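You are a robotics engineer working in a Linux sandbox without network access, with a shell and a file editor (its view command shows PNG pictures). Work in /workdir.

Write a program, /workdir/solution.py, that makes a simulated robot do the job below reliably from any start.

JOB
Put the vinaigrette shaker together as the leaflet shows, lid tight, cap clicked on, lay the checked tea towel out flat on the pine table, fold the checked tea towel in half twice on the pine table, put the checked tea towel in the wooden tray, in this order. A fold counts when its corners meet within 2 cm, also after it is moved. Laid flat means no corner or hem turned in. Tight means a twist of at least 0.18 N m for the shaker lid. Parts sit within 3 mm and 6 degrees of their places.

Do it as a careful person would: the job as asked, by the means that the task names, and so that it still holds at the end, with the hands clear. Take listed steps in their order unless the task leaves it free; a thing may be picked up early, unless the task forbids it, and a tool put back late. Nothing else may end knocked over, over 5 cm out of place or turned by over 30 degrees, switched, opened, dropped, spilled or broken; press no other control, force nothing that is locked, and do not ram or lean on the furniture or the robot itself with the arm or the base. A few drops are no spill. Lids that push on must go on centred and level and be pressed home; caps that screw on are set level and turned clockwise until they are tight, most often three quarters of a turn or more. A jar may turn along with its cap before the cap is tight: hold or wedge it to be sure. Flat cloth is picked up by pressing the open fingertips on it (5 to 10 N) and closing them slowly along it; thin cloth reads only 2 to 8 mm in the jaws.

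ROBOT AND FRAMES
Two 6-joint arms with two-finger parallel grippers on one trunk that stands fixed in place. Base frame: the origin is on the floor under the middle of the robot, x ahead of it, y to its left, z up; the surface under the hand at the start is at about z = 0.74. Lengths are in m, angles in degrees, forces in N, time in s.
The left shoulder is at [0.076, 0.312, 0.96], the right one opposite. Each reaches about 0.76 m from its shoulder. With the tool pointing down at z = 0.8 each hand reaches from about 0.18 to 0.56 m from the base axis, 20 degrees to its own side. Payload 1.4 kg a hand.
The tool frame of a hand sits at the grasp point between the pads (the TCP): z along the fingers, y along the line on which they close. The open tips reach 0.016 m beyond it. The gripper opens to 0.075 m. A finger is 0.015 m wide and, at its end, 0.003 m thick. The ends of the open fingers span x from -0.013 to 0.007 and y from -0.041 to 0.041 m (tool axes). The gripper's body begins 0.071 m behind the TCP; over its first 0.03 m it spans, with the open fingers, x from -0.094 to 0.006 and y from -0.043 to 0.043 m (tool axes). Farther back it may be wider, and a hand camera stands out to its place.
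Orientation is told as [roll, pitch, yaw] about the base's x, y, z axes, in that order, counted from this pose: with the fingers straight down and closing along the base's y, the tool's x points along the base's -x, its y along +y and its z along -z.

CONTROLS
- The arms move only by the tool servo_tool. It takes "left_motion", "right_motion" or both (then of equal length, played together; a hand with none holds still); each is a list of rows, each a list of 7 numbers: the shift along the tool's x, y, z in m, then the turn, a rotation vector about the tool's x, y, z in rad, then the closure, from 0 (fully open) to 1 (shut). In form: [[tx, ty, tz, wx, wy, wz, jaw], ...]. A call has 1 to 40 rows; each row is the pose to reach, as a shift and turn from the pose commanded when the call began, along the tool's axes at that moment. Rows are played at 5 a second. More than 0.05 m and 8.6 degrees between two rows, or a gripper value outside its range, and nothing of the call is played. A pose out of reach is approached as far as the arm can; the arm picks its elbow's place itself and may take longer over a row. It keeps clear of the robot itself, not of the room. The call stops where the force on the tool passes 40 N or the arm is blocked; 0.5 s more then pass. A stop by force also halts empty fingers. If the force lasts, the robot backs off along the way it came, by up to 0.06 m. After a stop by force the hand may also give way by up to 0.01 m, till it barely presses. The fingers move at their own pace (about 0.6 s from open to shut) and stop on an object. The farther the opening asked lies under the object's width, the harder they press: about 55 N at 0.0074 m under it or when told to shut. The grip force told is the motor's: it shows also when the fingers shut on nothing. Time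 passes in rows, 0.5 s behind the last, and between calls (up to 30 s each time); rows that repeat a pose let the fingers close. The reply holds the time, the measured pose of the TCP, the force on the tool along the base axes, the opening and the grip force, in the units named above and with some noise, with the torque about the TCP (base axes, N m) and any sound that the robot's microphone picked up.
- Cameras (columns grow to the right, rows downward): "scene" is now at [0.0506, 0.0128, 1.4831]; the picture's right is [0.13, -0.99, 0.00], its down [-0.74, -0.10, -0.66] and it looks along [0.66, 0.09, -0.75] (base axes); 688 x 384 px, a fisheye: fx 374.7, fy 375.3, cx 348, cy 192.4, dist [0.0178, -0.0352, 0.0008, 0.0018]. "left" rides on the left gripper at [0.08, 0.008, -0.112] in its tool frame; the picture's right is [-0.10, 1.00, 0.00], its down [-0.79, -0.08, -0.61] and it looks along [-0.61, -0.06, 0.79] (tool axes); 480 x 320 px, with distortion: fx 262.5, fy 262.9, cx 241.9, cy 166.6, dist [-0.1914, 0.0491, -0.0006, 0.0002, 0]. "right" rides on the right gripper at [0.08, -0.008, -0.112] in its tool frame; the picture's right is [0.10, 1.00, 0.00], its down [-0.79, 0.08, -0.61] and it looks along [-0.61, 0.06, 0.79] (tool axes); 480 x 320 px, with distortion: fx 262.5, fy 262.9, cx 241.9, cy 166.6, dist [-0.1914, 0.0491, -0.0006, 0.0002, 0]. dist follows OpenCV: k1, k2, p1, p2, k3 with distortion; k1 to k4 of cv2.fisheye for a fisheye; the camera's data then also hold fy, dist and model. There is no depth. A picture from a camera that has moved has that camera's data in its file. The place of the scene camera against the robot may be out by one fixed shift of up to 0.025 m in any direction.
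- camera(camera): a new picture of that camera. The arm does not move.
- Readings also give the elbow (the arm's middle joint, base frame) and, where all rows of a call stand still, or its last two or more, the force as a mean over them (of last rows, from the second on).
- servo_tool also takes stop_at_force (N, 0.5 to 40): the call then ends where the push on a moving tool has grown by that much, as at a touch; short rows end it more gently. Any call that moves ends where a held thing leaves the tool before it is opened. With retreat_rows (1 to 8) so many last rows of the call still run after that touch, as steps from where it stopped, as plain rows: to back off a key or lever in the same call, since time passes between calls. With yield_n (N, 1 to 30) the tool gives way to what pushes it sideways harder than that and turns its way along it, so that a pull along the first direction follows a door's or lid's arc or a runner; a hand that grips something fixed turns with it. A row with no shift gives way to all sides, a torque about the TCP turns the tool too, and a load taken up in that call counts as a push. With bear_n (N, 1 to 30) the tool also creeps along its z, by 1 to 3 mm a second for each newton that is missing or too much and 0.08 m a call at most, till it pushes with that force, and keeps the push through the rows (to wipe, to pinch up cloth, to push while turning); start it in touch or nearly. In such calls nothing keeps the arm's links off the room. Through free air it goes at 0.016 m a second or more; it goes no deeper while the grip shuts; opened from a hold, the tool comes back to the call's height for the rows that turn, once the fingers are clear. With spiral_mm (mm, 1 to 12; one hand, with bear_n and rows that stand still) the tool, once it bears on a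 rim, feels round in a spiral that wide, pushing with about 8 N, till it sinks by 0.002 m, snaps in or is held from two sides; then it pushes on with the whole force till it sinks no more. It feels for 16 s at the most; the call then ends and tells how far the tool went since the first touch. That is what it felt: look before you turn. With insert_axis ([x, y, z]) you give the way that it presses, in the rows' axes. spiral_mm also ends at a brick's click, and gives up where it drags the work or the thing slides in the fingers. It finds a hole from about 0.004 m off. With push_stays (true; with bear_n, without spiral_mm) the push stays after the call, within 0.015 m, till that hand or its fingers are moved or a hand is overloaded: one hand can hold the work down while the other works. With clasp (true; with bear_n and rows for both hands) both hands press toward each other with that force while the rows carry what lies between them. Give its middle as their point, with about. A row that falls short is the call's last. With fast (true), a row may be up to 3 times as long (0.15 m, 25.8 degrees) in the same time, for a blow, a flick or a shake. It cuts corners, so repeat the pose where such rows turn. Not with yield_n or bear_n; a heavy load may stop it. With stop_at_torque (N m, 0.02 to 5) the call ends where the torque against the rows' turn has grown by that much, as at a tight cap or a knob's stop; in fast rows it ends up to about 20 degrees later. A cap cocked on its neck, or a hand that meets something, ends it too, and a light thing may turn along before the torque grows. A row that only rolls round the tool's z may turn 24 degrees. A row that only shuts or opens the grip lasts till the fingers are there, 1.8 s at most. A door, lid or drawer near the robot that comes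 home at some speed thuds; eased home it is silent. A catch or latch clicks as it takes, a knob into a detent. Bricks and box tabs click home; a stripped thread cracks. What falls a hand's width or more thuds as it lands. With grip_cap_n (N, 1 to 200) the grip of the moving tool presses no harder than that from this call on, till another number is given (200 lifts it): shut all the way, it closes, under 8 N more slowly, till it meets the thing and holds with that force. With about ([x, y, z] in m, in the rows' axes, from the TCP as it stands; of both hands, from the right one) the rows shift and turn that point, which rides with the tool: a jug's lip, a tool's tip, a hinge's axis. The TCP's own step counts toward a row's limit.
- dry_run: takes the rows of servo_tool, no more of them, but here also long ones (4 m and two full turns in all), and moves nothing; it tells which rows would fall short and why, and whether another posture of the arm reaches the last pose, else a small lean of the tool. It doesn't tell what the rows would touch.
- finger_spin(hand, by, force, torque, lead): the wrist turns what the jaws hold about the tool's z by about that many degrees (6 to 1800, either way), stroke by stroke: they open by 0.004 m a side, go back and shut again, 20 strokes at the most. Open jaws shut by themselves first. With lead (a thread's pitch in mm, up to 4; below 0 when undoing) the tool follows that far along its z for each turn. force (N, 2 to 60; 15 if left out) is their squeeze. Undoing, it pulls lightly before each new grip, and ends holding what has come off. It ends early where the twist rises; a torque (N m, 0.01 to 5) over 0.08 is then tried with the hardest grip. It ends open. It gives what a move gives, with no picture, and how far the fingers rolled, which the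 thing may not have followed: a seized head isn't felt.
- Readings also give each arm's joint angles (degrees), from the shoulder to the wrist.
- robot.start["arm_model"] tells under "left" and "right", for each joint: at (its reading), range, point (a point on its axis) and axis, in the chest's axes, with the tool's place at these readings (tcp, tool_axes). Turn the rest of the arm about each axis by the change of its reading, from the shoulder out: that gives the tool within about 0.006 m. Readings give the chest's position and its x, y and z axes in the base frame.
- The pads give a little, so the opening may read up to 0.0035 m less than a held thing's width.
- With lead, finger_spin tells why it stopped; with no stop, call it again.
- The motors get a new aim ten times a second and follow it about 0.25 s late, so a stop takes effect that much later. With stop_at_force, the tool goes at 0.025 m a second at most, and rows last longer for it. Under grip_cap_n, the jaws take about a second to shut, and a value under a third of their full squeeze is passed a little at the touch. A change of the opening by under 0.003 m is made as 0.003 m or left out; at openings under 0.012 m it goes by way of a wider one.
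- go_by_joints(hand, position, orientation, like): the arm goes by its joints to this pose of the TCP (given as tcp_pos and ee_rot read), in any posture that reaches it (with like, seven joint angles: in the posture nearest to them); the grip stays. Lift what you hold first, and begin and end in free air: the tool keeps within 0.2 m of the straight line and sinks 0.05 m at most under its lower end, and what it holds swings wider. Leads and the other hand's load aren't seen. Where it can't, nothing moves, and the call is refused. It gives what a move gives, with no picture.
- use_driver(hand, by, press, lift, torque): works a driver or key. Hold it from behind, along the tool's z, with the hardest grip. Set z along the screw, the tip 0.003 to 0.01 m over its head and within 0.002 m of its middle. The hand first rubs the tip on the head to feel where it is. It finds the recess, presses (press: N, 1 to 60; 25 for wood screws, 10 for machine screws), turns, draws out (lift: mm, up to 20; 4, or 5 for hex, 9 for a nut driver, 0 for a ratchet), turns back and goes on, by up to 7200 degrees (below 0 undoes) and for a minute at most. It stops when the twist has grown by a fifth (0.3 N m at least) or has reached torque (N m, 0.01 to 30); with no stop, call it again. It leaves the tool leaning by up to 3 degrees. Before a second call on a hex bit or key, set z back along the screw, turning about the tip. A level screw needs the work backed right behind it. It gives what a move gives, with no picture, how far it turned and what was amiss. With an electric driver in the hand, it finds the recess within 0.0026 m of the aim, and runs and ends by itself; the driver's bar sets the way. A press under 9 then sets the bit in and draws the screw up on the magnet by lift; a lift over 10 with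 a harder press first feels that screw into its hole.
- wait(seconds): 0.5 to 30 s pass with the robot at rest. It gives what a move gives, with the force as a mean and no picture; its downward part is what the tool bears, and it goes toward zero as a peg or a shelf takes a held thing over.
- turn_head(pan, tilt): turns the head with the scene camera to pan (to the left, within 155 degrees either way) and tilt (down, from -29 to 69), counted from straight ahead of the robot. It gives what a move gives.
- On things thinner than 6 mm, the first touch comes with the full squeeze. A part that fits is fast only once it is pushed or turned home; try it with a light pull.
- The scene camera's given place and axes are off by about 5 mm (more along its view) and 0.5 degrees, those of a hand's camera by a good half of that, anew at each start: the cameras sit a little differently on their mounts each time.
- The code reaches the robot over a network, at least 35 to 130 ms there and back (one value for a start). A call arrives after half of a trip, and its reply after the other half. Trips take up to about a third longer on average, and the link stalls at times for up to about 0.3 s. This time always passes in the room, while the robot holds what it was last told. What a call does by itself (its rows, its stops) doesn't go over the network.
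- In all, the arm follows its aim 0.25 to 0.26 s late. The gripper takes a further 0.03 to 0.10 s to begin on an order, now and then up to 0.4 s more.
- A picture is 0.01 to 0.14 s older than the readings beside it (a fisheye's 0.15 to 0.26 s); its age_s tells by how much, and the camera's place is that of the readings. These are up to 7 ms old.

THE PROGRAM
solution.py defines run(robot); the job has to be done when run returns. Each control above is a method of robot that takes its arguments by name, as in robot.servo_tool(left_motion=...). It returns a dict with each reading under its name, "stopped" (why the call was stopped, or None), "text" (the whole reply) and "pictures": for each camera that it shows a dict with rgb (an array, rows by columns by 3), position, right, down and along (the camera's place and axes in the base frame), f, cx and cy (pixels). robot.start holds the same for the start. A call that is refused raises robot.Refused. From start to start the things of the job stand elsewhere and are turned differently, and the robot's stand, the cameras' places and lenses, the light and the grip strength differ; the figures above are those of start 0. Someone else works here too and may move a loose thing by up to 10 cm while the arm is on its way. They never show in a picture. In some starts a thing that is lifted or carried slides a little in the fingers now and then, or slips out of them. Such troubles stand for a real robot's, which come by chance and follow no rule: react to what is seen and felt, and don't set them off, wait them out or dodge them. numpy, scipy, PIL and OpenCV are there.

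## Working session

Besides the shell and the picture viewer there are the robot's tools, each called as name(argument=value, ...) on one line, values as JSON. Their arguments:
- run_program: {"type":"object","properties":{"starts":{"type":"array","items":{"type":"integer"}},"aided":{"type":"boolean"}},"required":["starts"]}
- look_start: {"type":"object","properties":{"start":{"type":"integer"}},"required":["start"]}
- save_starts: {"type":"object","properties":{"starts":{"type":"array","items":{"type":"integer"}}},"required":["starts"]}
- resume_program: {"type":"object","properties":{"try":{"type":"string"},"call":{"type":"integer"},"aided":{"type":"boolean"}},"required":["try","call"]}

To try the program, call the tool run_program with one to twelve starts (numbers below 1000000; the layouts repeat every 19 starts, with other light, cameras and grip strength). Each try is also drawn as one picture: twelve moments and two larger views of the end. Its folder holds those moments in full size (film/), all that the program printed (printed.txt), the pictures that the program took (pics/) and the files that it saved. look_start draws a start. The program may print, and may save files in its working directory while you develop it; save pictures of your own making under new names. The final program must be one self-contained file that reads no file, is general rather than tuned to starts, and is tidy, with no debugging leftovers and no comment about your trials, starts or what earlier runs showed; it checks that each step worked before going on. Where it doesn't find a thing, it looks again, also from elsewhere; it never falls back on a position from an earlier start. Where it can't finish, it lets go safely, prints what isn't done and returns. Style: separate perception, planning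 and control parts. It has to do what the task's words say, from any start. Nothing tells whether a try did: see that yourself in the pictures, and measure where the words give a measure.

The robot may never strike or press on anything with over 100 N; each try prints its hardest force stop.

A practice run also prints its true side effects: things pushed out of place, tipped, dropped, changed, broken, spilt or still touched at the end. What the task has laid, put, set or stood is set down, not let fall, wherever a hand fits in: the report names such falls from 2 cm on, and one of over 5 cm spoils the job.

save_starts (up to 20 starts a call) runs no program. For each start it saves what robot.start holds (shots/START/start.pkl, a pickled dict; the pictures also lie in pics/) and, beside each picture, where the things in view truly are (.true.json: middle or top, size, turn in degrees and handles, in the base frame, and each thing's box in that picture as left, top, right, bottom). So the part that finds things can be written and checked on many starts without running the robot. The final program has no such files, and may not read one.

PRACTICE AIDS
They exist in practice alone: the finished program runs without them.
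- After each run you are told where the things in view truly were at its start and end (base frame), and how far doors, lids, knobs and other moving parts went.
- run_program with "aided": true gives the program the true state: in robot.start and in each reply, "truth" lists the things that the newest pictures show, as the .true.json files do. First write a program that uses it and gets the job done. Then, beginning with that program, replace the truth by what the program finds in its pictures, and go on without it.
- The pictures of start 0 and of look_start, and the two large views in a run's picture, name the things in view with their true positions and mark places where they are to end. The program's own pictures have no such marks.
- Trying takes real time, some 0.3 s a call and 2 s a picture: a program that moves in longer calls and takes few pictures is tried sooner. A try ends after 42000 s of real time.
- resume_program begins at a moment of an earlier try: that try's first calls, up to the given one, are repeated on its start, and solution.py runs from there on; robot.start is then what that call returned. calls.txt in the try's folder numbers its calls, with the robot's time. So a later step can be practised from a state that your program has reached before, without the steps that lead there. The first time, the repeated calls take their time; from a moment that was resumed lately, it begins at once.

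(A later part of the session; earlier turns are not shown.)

```bash
cd /workdir/dev && cat src/30_planning.py
```

```text
# ======================================================================================
# Planning
# ======================================================================================

WIDEST = 0.075
OVERHEAD = 0.935
PLATFORM_FRONT, PLATFORM_TOP = 0.137, 0.89


def box_points(x, y, z):
    """Points all over the faces of a box, given its three ranges."""
    points = np.stack(np.meshgrid(*(np.linspace(*span, int((span[1] - span[0]) / 0.012) + 2) for span in (x, y, z))), -1)
    inner = np.zeros(points.shape[:3], bool)
    inner[1:-1, 1:-1, 1:-1] = True
    return points[~inner]


BODY_BOXES = [((-0.095, 0.012), (-0.08, 0.08), (-0.16, -0.066)), ((0.02, 0.095), (-0.022, 0.022), (-0.14, -0.097))]
BODY_POINTS = np.vstack([box_points(*box) for box in BODY_BOXES])
BODY_CORNERS = np.array([corner for box in BODY_BOXES for corner in itertools.product(*box)])


def gripper_points(gap):
    """Points on the gripper, in the tool frame. Each finger is a wedge that widens backward."""
    fingers = []
    for z in np.arange(0.016, -0.066, -0.008):
        back = np.interp(z, (-0.065, -0.022, 0, 0.016), (-0.09, -0.04, -0.02, -0.009))
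        for x in np.linspace(back, 0.006, int(-back / 0.009) + 2):
            fingers += [(x, side * (gap / 2 + out), z) for side in (-1, 1) for out in (0, 0.003 + 0.28 * (0.016 - z))]
    return np.vstack([fingers, BODY_POINTS])


def platform_gaps(points):
    return np.maximum(points[:, 0] - PLATFORM_FRONT, points[:, 2] - PLATFORM_TOP)


class Room:
    """What a gripper has to keep clear of."""

    def __init__(self, layout, parts, heap=True):
        heights = layout.heights * (layout.heights > BOARD_HEIGHT)
        if heap:
            depth = WORKTOP.cell * ndimage.distance_transform_edt(layout.heap)
            heights = np.maximum(heights, np.minimum(2 * depth, 0.075))
        self.layout = layout
        points = np.vstack([WORKTOP.points(TABLE + heights)[heights > 0]] + [part.surface() for part in parts])
        self.tree, self.plan = cKDTree(points), cKDTree(points[:, :2])

    def distance(self, points):
        """How far the nearest of the points is from anything but the table, up to 3 cm."""
        return min(self.tree.query(points, distance_upper_bound=0.03)[0].min(), platform_gaps(points).min(), 0.03)

    def clearance(self, pose, gap):
        """The same for a gripper. Its fingertips may come near the table, the rest of it not."""
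        local = gripper_points(gap)
        points = pose.to_base(local)
        over = points[:, 2] - TABLE - BOARD_HEIGHT * (self.layout.board.distance(points) < 0)
        return min(self.distance(points), (over + 0.008 * (local[:, 2] > -0.01)).min())

    def elbow_room(self, places):
        """The level distance of places from the nearest thing."""
        return self.plan.query(np.asarray(places)[..., :2])[0]


def body_gaps(balls):
    """How much room an arm's balls have before the robot keeps them from its own platform and trunk."""
    x, y, z = balls.T
    beyond = np.array([[x - 0.181, z - 0.854], [x, abs(y) - 0.2]])
    return np.linalg.norm(np.maximum(beyond, 0), axis=1).min(0) - Chain.RADII


def body_gap(arm, q):
    return body_gaps(arm.chain.balls(q)).min()


def arm_gaps(postures):
    """The room between the two arms at {arm: joint angles}: for each ball of one, and for the grippers' bodies."""
    these, those = (arm.chain.balls(q) for arm, q in postures.items())
    this, that = (arm.chain.forward(q) for arm, q in postures.items())
    points = that.to_local(this.to_base(BODY_POINTS[::3]))
    bodies = [norm(points - np.clip(points, *np.transpose(box))).min() for box in BODY_BOXES]
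    return vec((norm(these[:, None] - those) - Chain.RADII[:, None] - Chain.RADII).min(0), bodies)


def arm_gap(arms, poses):
    """The least room between the two arms at {arm: Pose}; an arm that is not named stays where it is."""
    return arm_gaps({arm: arm.joints_for(poses[arm]) if arm in poses else arm.goal for arm in arms}).min()


def leant_into_reach(arm, pose, margin=5, about=None):
    """The pose, leant about its TCP or another point no more than it takes for the arm to reach it; or None."""
    side = np.cross(heading(arm.outward(pose.p)), UP)
    for lean in sorted(range(-39, 121, 3), key=abs):
        leant = pose.turned(rotation(side * lean), pose.p if about is None else about)
        if arm.margin(leant) > margin:
            return leant
    return None


def reaching(arm, point, yaw=None, lean=0.0):
    """A pose at a point, as near to this yaw and outward lean as the arm can do."""
    out = arm.outward(point)
    yaw = out if yaw is None else out + np.clip(wrap(yaw - out), -100, 100)
    pose = leant_into_reach(arm, Pose(vec(point), tool_axes(yaw, lean, out)))
    if pose is None:
        raise Trouble(f"the {arm.name} arm does not reach {np.round(point, 2)}")
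    return pose


def overhead(arm, pose, height=OVERHEAD):
    """The pose, raised to a height at which the hand passes over everything."""
    raised = Pose(at_height(pose.p, max(pose.p[2], height)), pose.R)
    return leant_into_reach(arm, raised) or reaching(arm, raised.p)


def parking(arm):
    return Pose(vec(0.2, 0.5 * arm.side, 1.0), tool_axes(40 * arm.side, 10))


def board_viewpoints(arm, board):
    """Poses, high over the parts, from which a hand's camera sees the board in varied ways."""
    x, y = board.centre
    if arm.side > 0:
        places = [(0.24, y + 0.02, 0.94, 0), (x - 0.02, y + 0.09, 0.94, -80), (0.44, y - 0.02, 0.95, -110),
                  (x - 0.02, y - 0.09, 0.94, 75), (0.26, y - 0.17, 0.97, 40), (0.40, y - 0.2, 0.96, 70)]
    else:
        places = [(0.23, y - 0.17, 0.96, 25), (0.26, y - 0.24, 0.94, 65), (0.36, y - 0.20, 0.95, 95),
                  (0.42, y - 0.27, 0.93, 125), (0.34, y - 0.36, 0.98, 90)]
    return [reaching(arm, vec(point), yaw) for *point, yaw in places]


def tray_viewpoints(arm, tray):
    x, y = tray.centre
    places = [(x + 0.02, y - 0.02, 0.95, 40), (x + 0.09, y, 0.96, -10), (x, y - 0.03, 0.95, -95)]
    return [reaching(arm, vec(point), yaw) for *point, yaw in places]


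def search_viewpoints(arm, board, wide):
    """Poses from which the camera covers where the parts may be; `wide` gives other ones."""
    y = board.centre[1]
    if wide:
        places = [(0.3, y + 0.16, 1.0, 30), (0.48, y + 0.1, 0.97, -60), (0.5, y - 0.1, 0.97, 0),
                  (0.42, y - 0.27, 0.97, -30), (0.27, y - 0.25, 0.97, -100), (0.27, y - 0.05, 0.97, 60)]
    else:
        places = [(0.3, y + 0.05, 0.97, -60), (0.47, y, 0.96, -20), (0.45, y - 0.17, 0.96, -40), (0.3, y - 0.17, 0.97, 30)]
    return [reaching(arm, vec(point), yaw) for *point, yaw in places]


def close_viewpoints(arm, part, room):
    """Two poses from which the camera sees a part from close by and from different sides."""
    point = vec(np.clip(part.middle[0], 0.26, 0.5), part.middle[1], max(part.surface()[:, 2].max() + 0.07, 0.86))
    poses = []
    for turn in (-45, 45):
        choices = [reaching(arm, point + UP * rise, arm.outward(point) + turn) for rise in (0, 0.04, 0.08)]
        poses.append(next((pose for pose in choices if room.clearance(pose, WIDEST) > 0.025), choices[-1]))
    return poses


@dataclass
class Grasp:
    """How a kind of part is taken: the TCP's height over its foot, and the squeeze."""
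    height: float
    force: float


GRASPS = {BOTTLE: Grasp(0.105, 35), STRAINER: Grasp(0.0245, 20), LID: Grasp(0.02, 45), CAP: Grasp(0.02, 40),
          SHAKER: Grasp(LID_SEAT + 0.02, 45)}


def gap_for(kind):
    return min(2 * kind.radius + 0.022, WIDEST)


def awkwardness(arm, pose, room, gap, rise=0.04):
    """The cost of a pose that is come at from above; infinite where it can't be used."""
    poses = (pose, pose.raised(rise))
    margin = min(arm.margin(each) for each in poses)
    clearance = min(room.clearance(each, gap) for each in poses) if margin > 3 else 0
    if clearance < 0.005:
        return math.inf
    q = arm.joints_for(pose)
    spare = body_gap(arm, q)
    if spare < -0.004:
        return math.inf
    return 3 * max(1 - margin / 15, 0) + 4 * max(1 - clearance / 0.02, 0) + 6 * max(1 - spare / 0.03, 0) + abs(q[5]) / 120


def best(options):
    """The choice of the cheapest (cost, choice), or None if none can be used."""
    cost, choice = min(options, key=lambda option: option[0], default=(math.inf, None))
    return choice if cost < math.inf else None


def spun(pose, angle):
    return Pose(pose.p, pose.R @ rotation(UP * angle))


def plan_grasp(arm, part, room):
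    """The tool's pose for taking a part that stands or leans, or None."""
    options, gap = [], gap_for(part.kind)
    for lean, spin in itertools.product((0, -10, 10, -20, 20, 30), range(0, 360, 15)):
        tips = Pose(UP * (GRASPS[part.kind].height - 0.01), tool_axes(0, lean))
        pose = spun(part.pose, spin).then(tips.backed(0.01))
        options.append((awkwardness(arm, pose, room, gap) + abs(lean) / 8 + 8 * abs(pose.R[2, 1]), pose))
    return best(options)


def plan_placing(arm, grip, goal, room, roll=None):
    """The tool's pose that puts a part, held at `grip` in the tool frame, in the place of `goal`.

    The part is round, so the tool may be anywhere about its axis: by choice at this wrist roll.
    """
    options = []
    for spin in range(0, 360, 5):
        pose = spun(goal.pose, spin).then(grip.inverse())
        cost = awkwardness(arm, pose, room, gap_for(goal.kind))
        if roll is not None and cost < math.inf:
            cost += abs(arm.joints_for(pose)[5] - roll) / 8
        options.append((cost, pose))
    return best(options)


def free_places(arm, room, radius, clear):
    """Level places, in easy reach, for a foot of this radius, with their costs: `clear` off all else is best."""
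    layout = room.layout
    points = Grid((0.27, 0.52), (-0.15, 0.55), 0.01).points(TABLE).reshape(-1, 3)
    edge, space = layout.board.distance(points), room.elbow_room(points)
    points[edge < 0, 2] += BOARD_HEIGHT
    reach = norm((points - arm.chain.base)[:, :2])
    usable = (abs(edge) > radius + 0.012) & (space > radius + 0.025) & (reach < 0.42) & (reach > 0.26)
    usable &= layout.at(points, grown(layout.bare, -22)) > 0
    costs = 40 * np.maximum(clear - space, 0) + 8 * abs(reach - 0.34)
    return points[usable], costs[usable]


def plan_site(arm, room, bottle):
    """Where to stand the bottle for the work: on the pine by choice, where its rim shows best."""
    points, costs = free_places(arm, room, BOTTLE.radius, 0.11)
    left_of_board = points[:, 1] > room.layout.board.centre[1]
    costs = costs + 0.7 * (points[:, 2] > TABLE) + 0.7 * left_of_board + 2 * norm((points - bottle.middle)[:, :2])
    return best(zip(costs, points))


def plan_stand(arm, room):
    """Where the shaker is to end: beyond the board from where the towel will lie."""
    points, costs = free_places(arm, room, BOTTLE.radius, 0.11)
    return best(zip(costs + 20 * abs(room.layout.board.centre[1] + 0.24 - points[:, 1]), points))


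def standing(kind, foot):
    return Part(kind, Pose(vec(foot), np.eye(3)))


def lying_grasps(bottle, pitches, height):
    """Tool poses across a lying bottle; at a positive pitch the fingers point toward its foot."""
    for pitch, side in itertools.product(pitches, (0, 180)):
        way = bearing(-bottle.axis)
        yield pitch, Pose(bottle.at(height), tool_axes(way + side, pitch, way))


def raisings(arm, bottle, site, room):
    """The (cost, grasp) choices on the lying bottle with which it can be stood on the site."""
    for pitch, pose in lying_grasps(bottle, range(30, 61, 10), 0.07):
        cost = awkwardness(arm, pose, room, WIDEST)
        if cost < math.inf and (placing := plan_placing(arm, pose.inverse().then(bottle.pose), standing(BOTTLE, site), room)):
            yield cost + awkwardness(arm, placing, room, WIDEST) + abs(pitch - 50) / 20, pose


def plan_relaying(arm, bottle, site, room):
    """A grasp on the lying bottle, and the tool's pose that lays it where it is easily raised; or None."""
    grasps = sorted(((awkwardness(arm, pose, room, WIDEST) + abs(pitch) / 25, pose)
                     for pitch, pose in lying_grasps(bottle, range(-40, 41, 10), 0.06)), key=lambda option: option[0])
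    points, costs = free_places(arm, room, 0.045, 0.1)
    options = []
    for (cost, grasp), point in itertools.product(grasps[:3], points[np.argsort(costs)][:60:6]):
        for turn in (90, -90, 120, -120, 150, -150, 180) if cost < math.inf else ():
            turned = rotation(UP * (arm.outward(point) + turn - bearing(bottle.axis)))
            shift = point + UP * BOTTLE.radius - bottle.middle
            pose, laid = (each.turned(turned, bottle.middle).shifted(shift) for each in (grasp, bottle.pose))
            laid = Part(BOTTLE, laid)
            level = len({room.layout.board.distance(laid.at(height)) < 0.005 for height in (0, 0.06, 0.12)}) == 1
            if level and room.distance(laid.surface()) > 0.015 and awkwardness(arm, pose, room, WIDEST) < 4:
                options += [(cost + later, (grasp, pose)) for later, _ in raisings(arm, laid, site, room)]
        if any(total < cost + 2 for total, _ in options):
            break
    return best(options)


STROKE, THREAD_PITCH = 105, 0.004
MEETING = vec(0.36, 0.22, 0.99)


def screwing_grasp(arm, point):
    """The pose at a point from which the wrist has its whole stroke to turn clockwise."""
    return reaching(arm, point, arm.outward(point) + STROKE)


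def screwing(arm, centre, angle):
    """The poses that turn what the tool holds clockwise about an upright, as far as the arm can."""
    poses = []
    for turned in np.linspace(0, angle, math.ceil(abs(angle) / 5) + 1)[1:]:
        pose = arm.target.turned(rotation(-UP * turned), centre).raised(-THREAD_PITCH * max(turned, 0) / 360)
        if arm.margin(pose) < 3:
            break
        poses.append(pose)
    return poses


def bottle_hold(arm, shaker):
    """The level pose in which this arm holds the bottle that hangs from its lid."""
    point = shaker.at(0.025)
    return Pose(point, tool_axes(arm.outward(point), 90))
```

```bash
cd /workdir/dev && python3 z.py 103_start90:210+212+230+228 2 1.3; ./t.sh 103_start77 200 | grep -n -i "cap\|TROUBLE" | head -30; grep -h TROUBLE ../runs/103_*/trace.txt | grep -v "towel\|hand has" | cut -d']' -f2 | sort | uniq -c | sort -rn
```

```text
9:[33] find cap 0.9654 0.9835 [0.208 0.139 0.748] 5.45e-05
47:[205] located cap 0.9882 [0.208 0.14  0.748] 5.791e-06 err [-2.8  0.4  0.5] t0/0
49:[208] TROUBLE click the cap on the cap is no longer where it was
51:[219] located cap 0.2362 [0.203 0.143 0.748] 6.988e-06 err [25.7 65.6  0.5] t0/0
52:[230] find cap 0.7215 0.5242 [ 0.31  -0.049  0.749] 2.267e-05
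53:[230] find cap 0.6089 0.6473 [0.175 0.078 0.748] 6.037e-06
54:[230] find cap 0.5165 0.6022 [ 0.253 -0.082  0.748] 1.886e-05
55:[234] located cap 0.9902 [0.174 0.077 0.749] 1.116e-05 err [-2.7  0.5  0.5] t0/0
56:[234] TROUBLE click the cap on there is no way to take the cap
58:[245] located cap 0.9737 [0.174 0.078 0.749] 4.905e-06 err [-2.9  0.7  0.5] t0/0
59:[245] TROUBLE click the cap on there is no way to take the cap
60:[250] bottle[0.377, 0.455, 0.8]t0y170 strainer[0.377, 0.455, 0.859]t0y-32 lid[0.377, 0.455, 0.862]t0y142 cap[0.177, 0.077, 0.748]t0y157
78:[277] TROUBLE no corner of the towel shows
163:[420] TROUBLE the towel has not come open
169:    raise Trouble("the towel does not come to lie flat")
170:<run_path>.Trouble: the towel does not come to lie flat
      3  TROUBLE put the strainer in the strainer is no longer where it was
      2  TROUBLE put the strainer in the strainer cannot be made out
      2  TROUBLE put the lid on the lid is no longer where it was
      2  TROUBLE click the cap on there is no way to take the cap
      2  TROUBLE click the cap on the cap cannot be made out
      1  TROUBLE the arm fell short of its way
      1  TROUBLE stopped in row 3 (left hand): the held thing left the tool; the commanded pose is now the measured one
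      1  TROUBLE put the strainer in the strainer does not go home
      1  TROUBLE put the lid on the bottle with the strainer is no longer where it was
      1  TROUBLE click the cap on the cap is not in the fingers as it should be
      1  TROUBLE click the cap on the cap is no longer where it was
```

View /workdir/view/a.png

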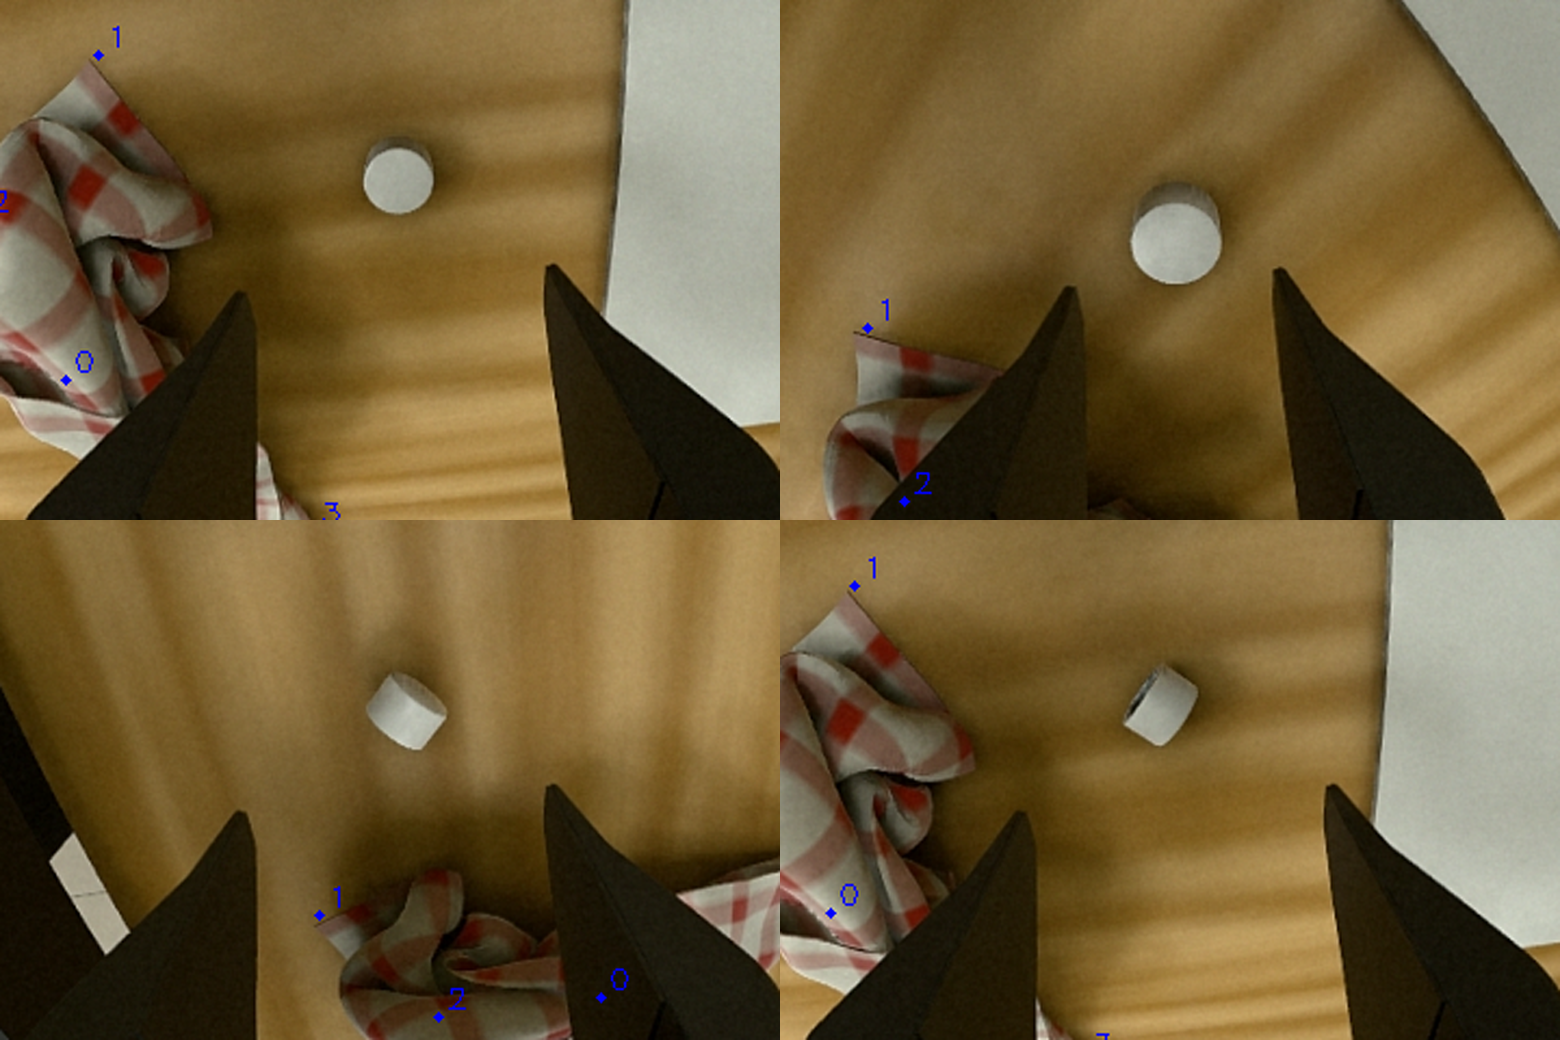

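```bash
cd /workdir/dev && python3 - <<'EOF'
from env import *
L=load_log('103_start90')
for k in range(211,220):
    n,a,r=L['calls'][k]
    print(k+1,n,{x:(np.round(v[-1],4).tolist(),len(v)) if 'motion' in x else v for x,v in a.items()},r.get('left_tcp_pos'),r.get('left_ee_rot'),r.get('left_force'),r.get('left_opening'),r.get('left_grip_force'),[l for l in r['text'].split('\n') if 'heard' in l])
for v in L['views']:
    if v.call in (210,212,228): print(v.call,v.truth.get('spout cap'))
EOF
grep -h "gripped" ../runs/*/trace.txt | awk '$3<0.04' | head -60
```

```text
212 camera {'camera': 'left'} None None None None None []
213 servo_tool {'left_motion': ([0.0047, -0.0053, 0.033, 0.001, -0.0016, -0.0334, 0.3467], 6)} [0.2968, -0.0158, 0.7692] [-1.0, -6.3, -47.2] [-0.4, 1.0, 1.3] 0.0488 0.0 []
214 servo_tool {'left_motion': ([-0.0005, 0.0111, 0.0013, -0.0329, 0.0009, 0.0214, 0.3467], 11)} [0.3016, -0.0121, 0.7674] [0.6, -6.0, -47.3] [-0.2, -0.2, 1.7] 0.0488 0.1 []
215 servo_tool {'left_motion': ([0.0003, -0.0011, 0.0057, 0.0036, -0.0033, -0.0009, 0.3467], 5)} [0.3015, -0.0127, 0.7624] [0.6, -6.6, -47.3] [0.6, -0.8, 1.7] 0.0488 0.1 []
216 servo_tool {'left_motion': ([0.0, 0.0, 0.0, 0.0, 0.0, 0.0, 1.0], 8), 'grip_cap_n': 40} [0.3015, -0.0123, 0.7622] [0.6, -6.5, -47.3] [-0.2, -0.2, 4.7] 0.0163 34.4 []
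217 servo_tool {'left_motion': ([-0.0118, 0.0009, -0.0201, -0.0018, -0.0552, -0.0006, 1.0], 5)} [0.3026, -0.0123, 0.7641] [0.7, -6.7, -47.3] [1.1, -3.5, -2.2] 0.0163 35.1 []
218 servo_tool {'left_motion': ([0.0, 0.0, 0.0, 0.0, 0.0, 0.0, 0.3467], 5)} [0.3019, -0.0115, 0.7637] [0.7, -6.6, -47.3] [1.1, -1.3, -1.2] 0.0496 0.0 []
219 servo_tool {'left_motion': ([-0.0148, -0.0021, -0.0536, 0.002, -0.0133, -0.0012, 0.3467], 7)} [0.3043, -0.0153, 0.8118] [0.7, -7.1, -47.4] [-1.0, 0.0, -2.8] 0.0496 0.1 []
220 servo_tool {'left_motion': ([0.0, 0.0, 0.0, 0.0, 0.0, 0.0, 0.0], 3)} [0.3042, -0.0154, 0.8123] [0.7, -7.1, -47.5] [-0.5, 0.5, -1.4] 0.075 0.1 []
210 {'name': 'spout cap', 'centre': [0.31, 0.013, 0.748], 'size': [0.027, 0.027, 0.017], 'yaw': -18.0, 'tilt': 0, 'foot_top_z': [0.74, 0.757]}
212 {'name': 'spout cap', 'centre': [0.31, 0.013, 0.748], 'size': [0.027, 0.027, 0.017], 'yaw': -18.0, 'tilt': 0, 'foot_top_z': [0.74, 0.757]}
228 {'name': 'spout cap', 'centre': [0.309, 0.013, 0.753], 'size': [0.027, 0.027, 0.017], 'yaw': -44.0, 'tilt': 89, 'foot_top_z': [0.734, 0.772]}
[313] gripped 0.0257 [-0.968  1.616 -2.219]
[313] gripped 0.0257 [-2.277  2.795 -1.584]
[251] gripped 0.0259 [ 0.186 -0.176  0.818]
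[298] gripped 0.0257 [-1.59   1.676 -1.001]
[253] gripped 0.0256 [-1.549  0.269 -0.817]
[228] gripped 0.026 [ 0.637  1.961 -1.305]
[240] gripped 0.0258 [1.052 0.652 0.043]
[209] gripped 0.0257 [-0.987 -0.727 -1.163]
[230] gripped 0.026 [-0.13  -0.18  -0.196]
[230] gripped 0.0258 [ 0.73   0.817 -0.235]
[283] gripped 0.0275 [-1.276  0.636 -0.783]
[243] gripped 0.0258 [-2.039 -0.246 -0.463]
[209] gripped 0.0258 [-1.023  0.35  -0.997]
[209] gripped 0.0261 [ 0.632 -0.014 -0.553]
[275] gripped 0.0259 [-2.158  1.253 -1.545]
[225] gripped 0.0259 [-0.82   1.805 -0.466]
[280] gripped 0.0259 [0.746 1.451 0.207]
[225] gripped 0.0257 [-2.738  2.457 -1.823]
[291] gripped 0.0263 [-0.958  2.723 -1.597]
[263] gripped 0.0259 [-0.761  3.58  -0.949]
[240] gripped 0.0258 [-0.729  1.128 -0.784]
[216] gripped 0.0256 [-0.925 -1.13   0.005]
[271] gripped 0.026 [-0.397 -0.679  0.568]
[291] gripped 0.0261 [-0.147  0.844 -3.356]
[216] gripped 0.0163 [1.087 0.4   0.811]
```

```bash
cd /workdir/dev && python3 - <<'EOF'
import glob,re
n=0
for f in sorted(glob.glob('../runs/*/trace.txt')):
    s=open(f).read()
    if 'calibrated' not in s or 'located' not in s: continue
    part=s.split('checkpoint done')[0]; n+=1
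    tr=[l for l in part.split('\n') if 'TROUBLE' in l]
    last=[l for l in part.split('\n') if 'bottle[' in l]
    print(f.split('/')[2], len(tr), '|'.join(t.split('TROUBLE')[1][:75] for t in tr[:3]))
print(n)
EOF
```

```text
022_start38 0 
022_start40 0 
022_start44 0 
022_start48 0 
024_start38 0 
024_start40 0 
024_start48 0 
025_start38 5  put the lid on the bottle cannot be made out| put the lid on the bottle cannot be made out| click the cap on the cap is not on the shaker
025_start40 3  put the lid on the bottle cannot be made out| put the lid on the bottle cannot be made out| put the lid on the bottle cannot be made out
025_start44 4  stand the bottle up stopped in row 7 (left hand): the held thing left the | put the lid on the bottle cannot be made out| put the lid on the bottle cannot be made out
025_start48 3  put the lid on the bottle cannot be made out| put the lid on the bottle cannot be made out| put the lid on the bottle cannot be made out
027_start40 0 
027_start43 2  stand the bottle up stopped in row 5 (left hand): the held thing left the | put the lid on stopped in row 6 (left hand): the held thing left the tool;
027_start44 3  put the strainer in stopped in row 6 (left hand): the held thing left the | put the strainer in the strainer cannot be made out| put the strainer in the strainer cannot be made out
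027_start45 1  put the strainer in the strainer is no longer where it was
027_start48 0 
027_start54 0 
030_start57 0 
030_start58 0 
030_start59 2  stand the bottle up there is no way to set the bottle down|',name,t,level=0); job.free_hands()
030_start60 0 
030_start61 1  put the lid on the lid is no longer where it was
030_start62 0 
030_start63 3  click the cap on the arm was stopped: out of reach| click the cap on the arm was stopped: out of reach| click the cap on the arm was stopped: out of reach
030_start66 0 
030_start67 0 
030_start73 1  put the lid on the lid is no longer where it was
103_start76 0 
103_start77 3  click the cap on the cap is no longer where it was| click the cap on there is no way to take the cap| click the cap on there is no way to take the cap
103_start78 1  put the strainer in the strainer is no longer where it was
103_start79 0 
103_start80 1  put the strainer in the strainer is no longer where it was
103_start81 1  put the lid on the lid is no longer where it was
103_start82 0 
103_start83 0 
103_start85 2  put the lid on the lid is no longer where it was| put the lid on the bottle with the strainer is no longer where it was
103_start88 1  put the strainer in the strainer is no longer where it was
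103_start90 3  click the cap on the cap is not in the fingers as it should be| click the cap on the cap cannot be made out| click the cap on the cap cannot be made out
103_start92 3  put the strainer in the strainer does not go home| put the strainer in the strainer cannot be made out| put the strainer in the strainer cannot be made out
39
```

```bash
cd /workdir/dev && sed -n '/^class Chain/,$p' src/10_geometry.py; python3 - <<'EOF'
from fake import *
rig=FakeRig('103_start77','done'); layout,parts=rig.extra; arm=rig.left
cap=parts[CAP]; room=Room(layout,[p for k,p in parts.items() if k is not CAP]); gap=gap_for(CAP)
for lean in (-50,-40,-30,-20,20,30,40,50):
    out=[]
    for spin in range(0,360,15):
        tips=Pose(UP*(GRASPS[CAP].height-0.01),tool_axes(0,lean)); pose=spun(cap.pose,spin).then(tips.backed(0.01))
        m=arm.margin(pose)
        if m>3: out.append((spin,mm(room.clearance(pose,gap)),mm(body_gap(arm,arm.joints_for(pose)))))
    print(lean,[o for o in out if o[1]>0 and o[2]>-25])
EOF
```

```text
class Chain:
    """The kinematics of one arm, with its joints' stiffness and friction."""

    LOW = np.array([-148.0, -88, 35, -88, -88, -118])
    HIGH = np.array([148.0, 118, 175, 88, 88, 118])
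    AXES = np.array([[0.0, 0, 1], [0, 1, 0], [0, 1, 0], [0, 1, 0], [0, 0, 1], [1, 0, 0]])
    LINKS = np.array([[0.02, 0, 0], [0, 0, 0.264], [0.245, 0, 0.06], [0.074, 0, 0], [0, 0, 0],
                      [0.1663, 0, -0.044]])
    ZERO = np.array([0.0, 0, 90, 0, 0, 0])
    FLANGE = np.array([[0.0, 0, 1], [0, 1, 0], [-1, 0, 0]])
    WRIST = np.array([-0.044, 0, -0.1663])
    STIFFNESS = np.radians([80.0, 75, 80, 14, 10, 10])
    HAND_BALLS = np.array([[-0.044, 0, -0.125], [-0.044, 0, -0.085], [-0.035, 0, -0.045], [-0.015, 0, -0.005],
                           [0.08, 0, -0.112]])
    RADII = vec([0.06] * 2, [0.046] * 5, [0.065] * 3, 0.035, 0.055, 0.048, 0.04, 0.025, 0.025)

    def __init__(self, side):
        self.base = vec(0.06, 0.3 * side, 0.96)

    def frames(self, q):
        """The tool's pose, and a point on each joint's axis with that axis."""
        p, R, points, axes = self.base, np.eye(3), [], []
        for axis, angle, link in zip(self.AXES, q - self.ZERO, self.LINKS):
            points.append(p)
            axes.append(R @ axis)
            R = R @ rotation(axis * angle)
            p = p + R @ link
        return Pose(p, R @ self.FLANGE), np.array(points), np.array(axes)

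    def forward(self, q):
        return self.frames(q)[0]

    def balls(self, q):
        """The centres of the balls, of RADII, that enclose forearm, wrist and hand."""
        pose, points, axes = self.frames(q)
        return np.vstack([np.linspace(points[2], points[3], 8)[:7], np.linspace(points[3], points[4], 3),
                          points[4] + 0.07 * axes[4], pose.to_base(self.HAND_BALLS)])

    def inverse(self, pose):
        """The joint angles for a pose, or None where it is too far away."""
        wrist = pose.to_base(self.WRIST) - self.base
        pan = bearing(wrist)
        local = rotation(-UP * pan) @ pose.R
        yaw = math.asin(min(max(local[1, 2], -1), 1))
        pitch = math.atan2(-local[2, 2], local[0, 2])
        hand = rotation((0, math.degrees(pitch), 0)) @ rotation(UP * math.degrees(yaw))
        rest = hand.T @ local @ self.FLANGE.T
        out = math.hypot(wrist[0], wrist[1]) - 0.02 - 0.074 * math.cos(pitch)
        up = wrist[2] + 0.074 * math.sin(pitch)
        upper, fore = 0.264, math.hypot(0.245, 0.06)
        cosine = (out * out + up * up - upper * upper - fore * fore) / (2 * upper * fore)
        if abs(cosine) > 1:
            return None
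        bend = math.acos(cosine)
        shoulder = math.atan2(out, up) - math.atan2(fore * math.sin(bend), upper + fore * cosine)
        elbow = bend + math.atan2(0.06, 0.245)
        return np.degrees([math.radians(pan), shoulder, elbow, pitch - shoulder - elbow + math.pi / 2,
                           yaw, math.atan2(rest[2, 1], rest[1, 1])])

    def true_pose(self, q, errors):
        """Where the tool is at a reading, given six joint offsets and the base's shift (mm)."""
        return self.forward(q + errors[:6] + self._sag(q)).shifted(errors[6:9] / 1000)

    def reading_for(self, pose, errors):
        q = self.inverse(pose.shifted(-errors[6:9] / 1000))
        return None if q is None else q - errors[:6] - self._sag(q - errors[:6])

    @staticmethod
    def _sag(q):
        """The wrist droops as the hand is held out."""
        return vec(0, 0, 0, 0.65 * math.sin(math.radians(q[1] + q[2] + q[3])), 0, 0)

    def margin(self, q):
        return -99.0 if q is None else min((q - self.LOW).min(), (self.HIGH - q).min())

    def deflection(self, q, force):
        """How far the joints' aims have to lead for the tool to push with this force."""
        pose, points, axes = self.frames(q)
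        return np.cross(axes, pose.p - points) @ force / self.STIFFNESS

    def play(self, q):
        """How far each joint trails its aim by friction. The shoulder's grows with its load."""
        pose, points, axes = self.frames(q)
        lever = np.cross(points[[2, 3, 5]] - points[1], -UP) @ axes[1]
        load = abs(lever @ (10.8, 7.1, 13.0))
        return vec(0.42, 0.33 + 0.11 * load, 0.88, 0.85, 0.7, 0.8)
-50 []
-40 [(0, 7, -7), (15, 7, -7), (30, 7, -9), (45, 7, -12), (315, 7, -13), (330, 6, -10), (345, 7, -8)]
-30 [(0, 8, -8), (15, 4, -8), (30, 1, -10), (330, 1, -10), (345, 4, -8)]
-20 []
20 []
30 []
40 []
50 []
```

```bash
cd /workdir/dev && cat ed.py; python3 - <<'EOF'
from ed import *
sub('src/52_shaker.py','''        rig.grip([arm], 0, hold=7, grip_cap_n=GRASPS[kind].force)
''','''        rig.grip([arm], 2 * kind.radius, rows=7, hold=0, grip_cap_n=GRASPS[kind].force)
        rig.grip([arm], 0, hold=5)
''')
sub('src/52_shaker.py','''        self.rig.follow({arm: [here]}, push={arm: -UP * force}, least=4)
''','''        self.rig.follow({arm: [here]}, push={arm: -UP * force}, least=4)
        if (lacking := force - arm.force[2]) > 4:
            self.rig.follow({arm: [here]}, push={arm: -UP * (force + min(lacking, 10))}, least=2, free=False)
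''')
sub('src/52_shaker.py','''            if aside < 0.004 and above < 0.0018 and part.tilt < 5:''','''            if aside < 0.004 and above < (0.0018 if force else 0.0035) and part.tilt < 5:''')
sub('src/30_planning.py','''    for lean, spin in itertools.product((0, -10, 10, -20, 20, 30), range(0, 360, 15)):
        tips = Pose(UP * (GRASPS[part.kind].height - 0.01), tool_axes(0, lean))
        pose = spun(part.pose, spin).then(tips.backed(0.01))
        options.append((awkwardness(arm, pose, room, gap) + abs(lean) / 8 + 8 * abs(pose.R[2, 1]), pose))''','''    for (lean, aside), spin in itertools.product([(lean, 0) for lean in range(-30, 31, 10)] + [(-35, 0.005)], range(0, 360, 15)):
        tips = Pose(vec(aside, 0, GRASPS[part.kind].height - 0.01), tool_axes(0, lean))
        pose = spun(part.pose, spin).then(tips.backed(0.01))
        options.append((awkwardness(arm, pose, room, gap) + abs(lean) / 8 + 1000 * aside + 8 * abs(pose.R[2, 1]), pose))''')
sub('src/32_cloth_planning.py','''    corners = sorted(cloth.corners, key=lambda corner: (not''','''    if not len(cloth.contour):
        return []
    corners = sorted(cloth.corners, key=lambda corner: (not''')
EOF
sed -i 's/def towel(job,rounds=3)/def towel(job,rounds=5)/' y1.py; python3 build.py y1.py; python3 - <<'EOF'
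from fake import *
rig=FakeRig('103_start77','done'); layout,parts=rig.extra; arm=rig.left
cap=parts[CAP]; room=Room(layout,[p for k,p in parts.items() if k is not CAP]); p=plan_grasp(arm,cap,room); print(p and (p.p, lean_of(p)))
EOF
```

```text
def sub(f,a,b,n=1):
    f='/workdir/dev/src/'+f if '/' not in f else f
    s=open(f).read(); assert s.count(a)==n,(f,a,s.count(a)); open(f,'w').write(s.replace(a,b))
def cut(f,a,b,new):
    """replace from start of a up to (not including) b; b=None: to the end"""
    f='/workdir/dev/src/'+f if '/' not in f else f
    s=open(f).read(); assert s.count(a)==1,(f,a,s.count(a)); i=s.index(a); j=len(s) if b is None else s.index(b,i+len(a)); open(f,'w').write(s[:i]+new+s[j:])
(array([0.185, 0.078, 0.758]), array([-35.,   0.,   0.]))
```

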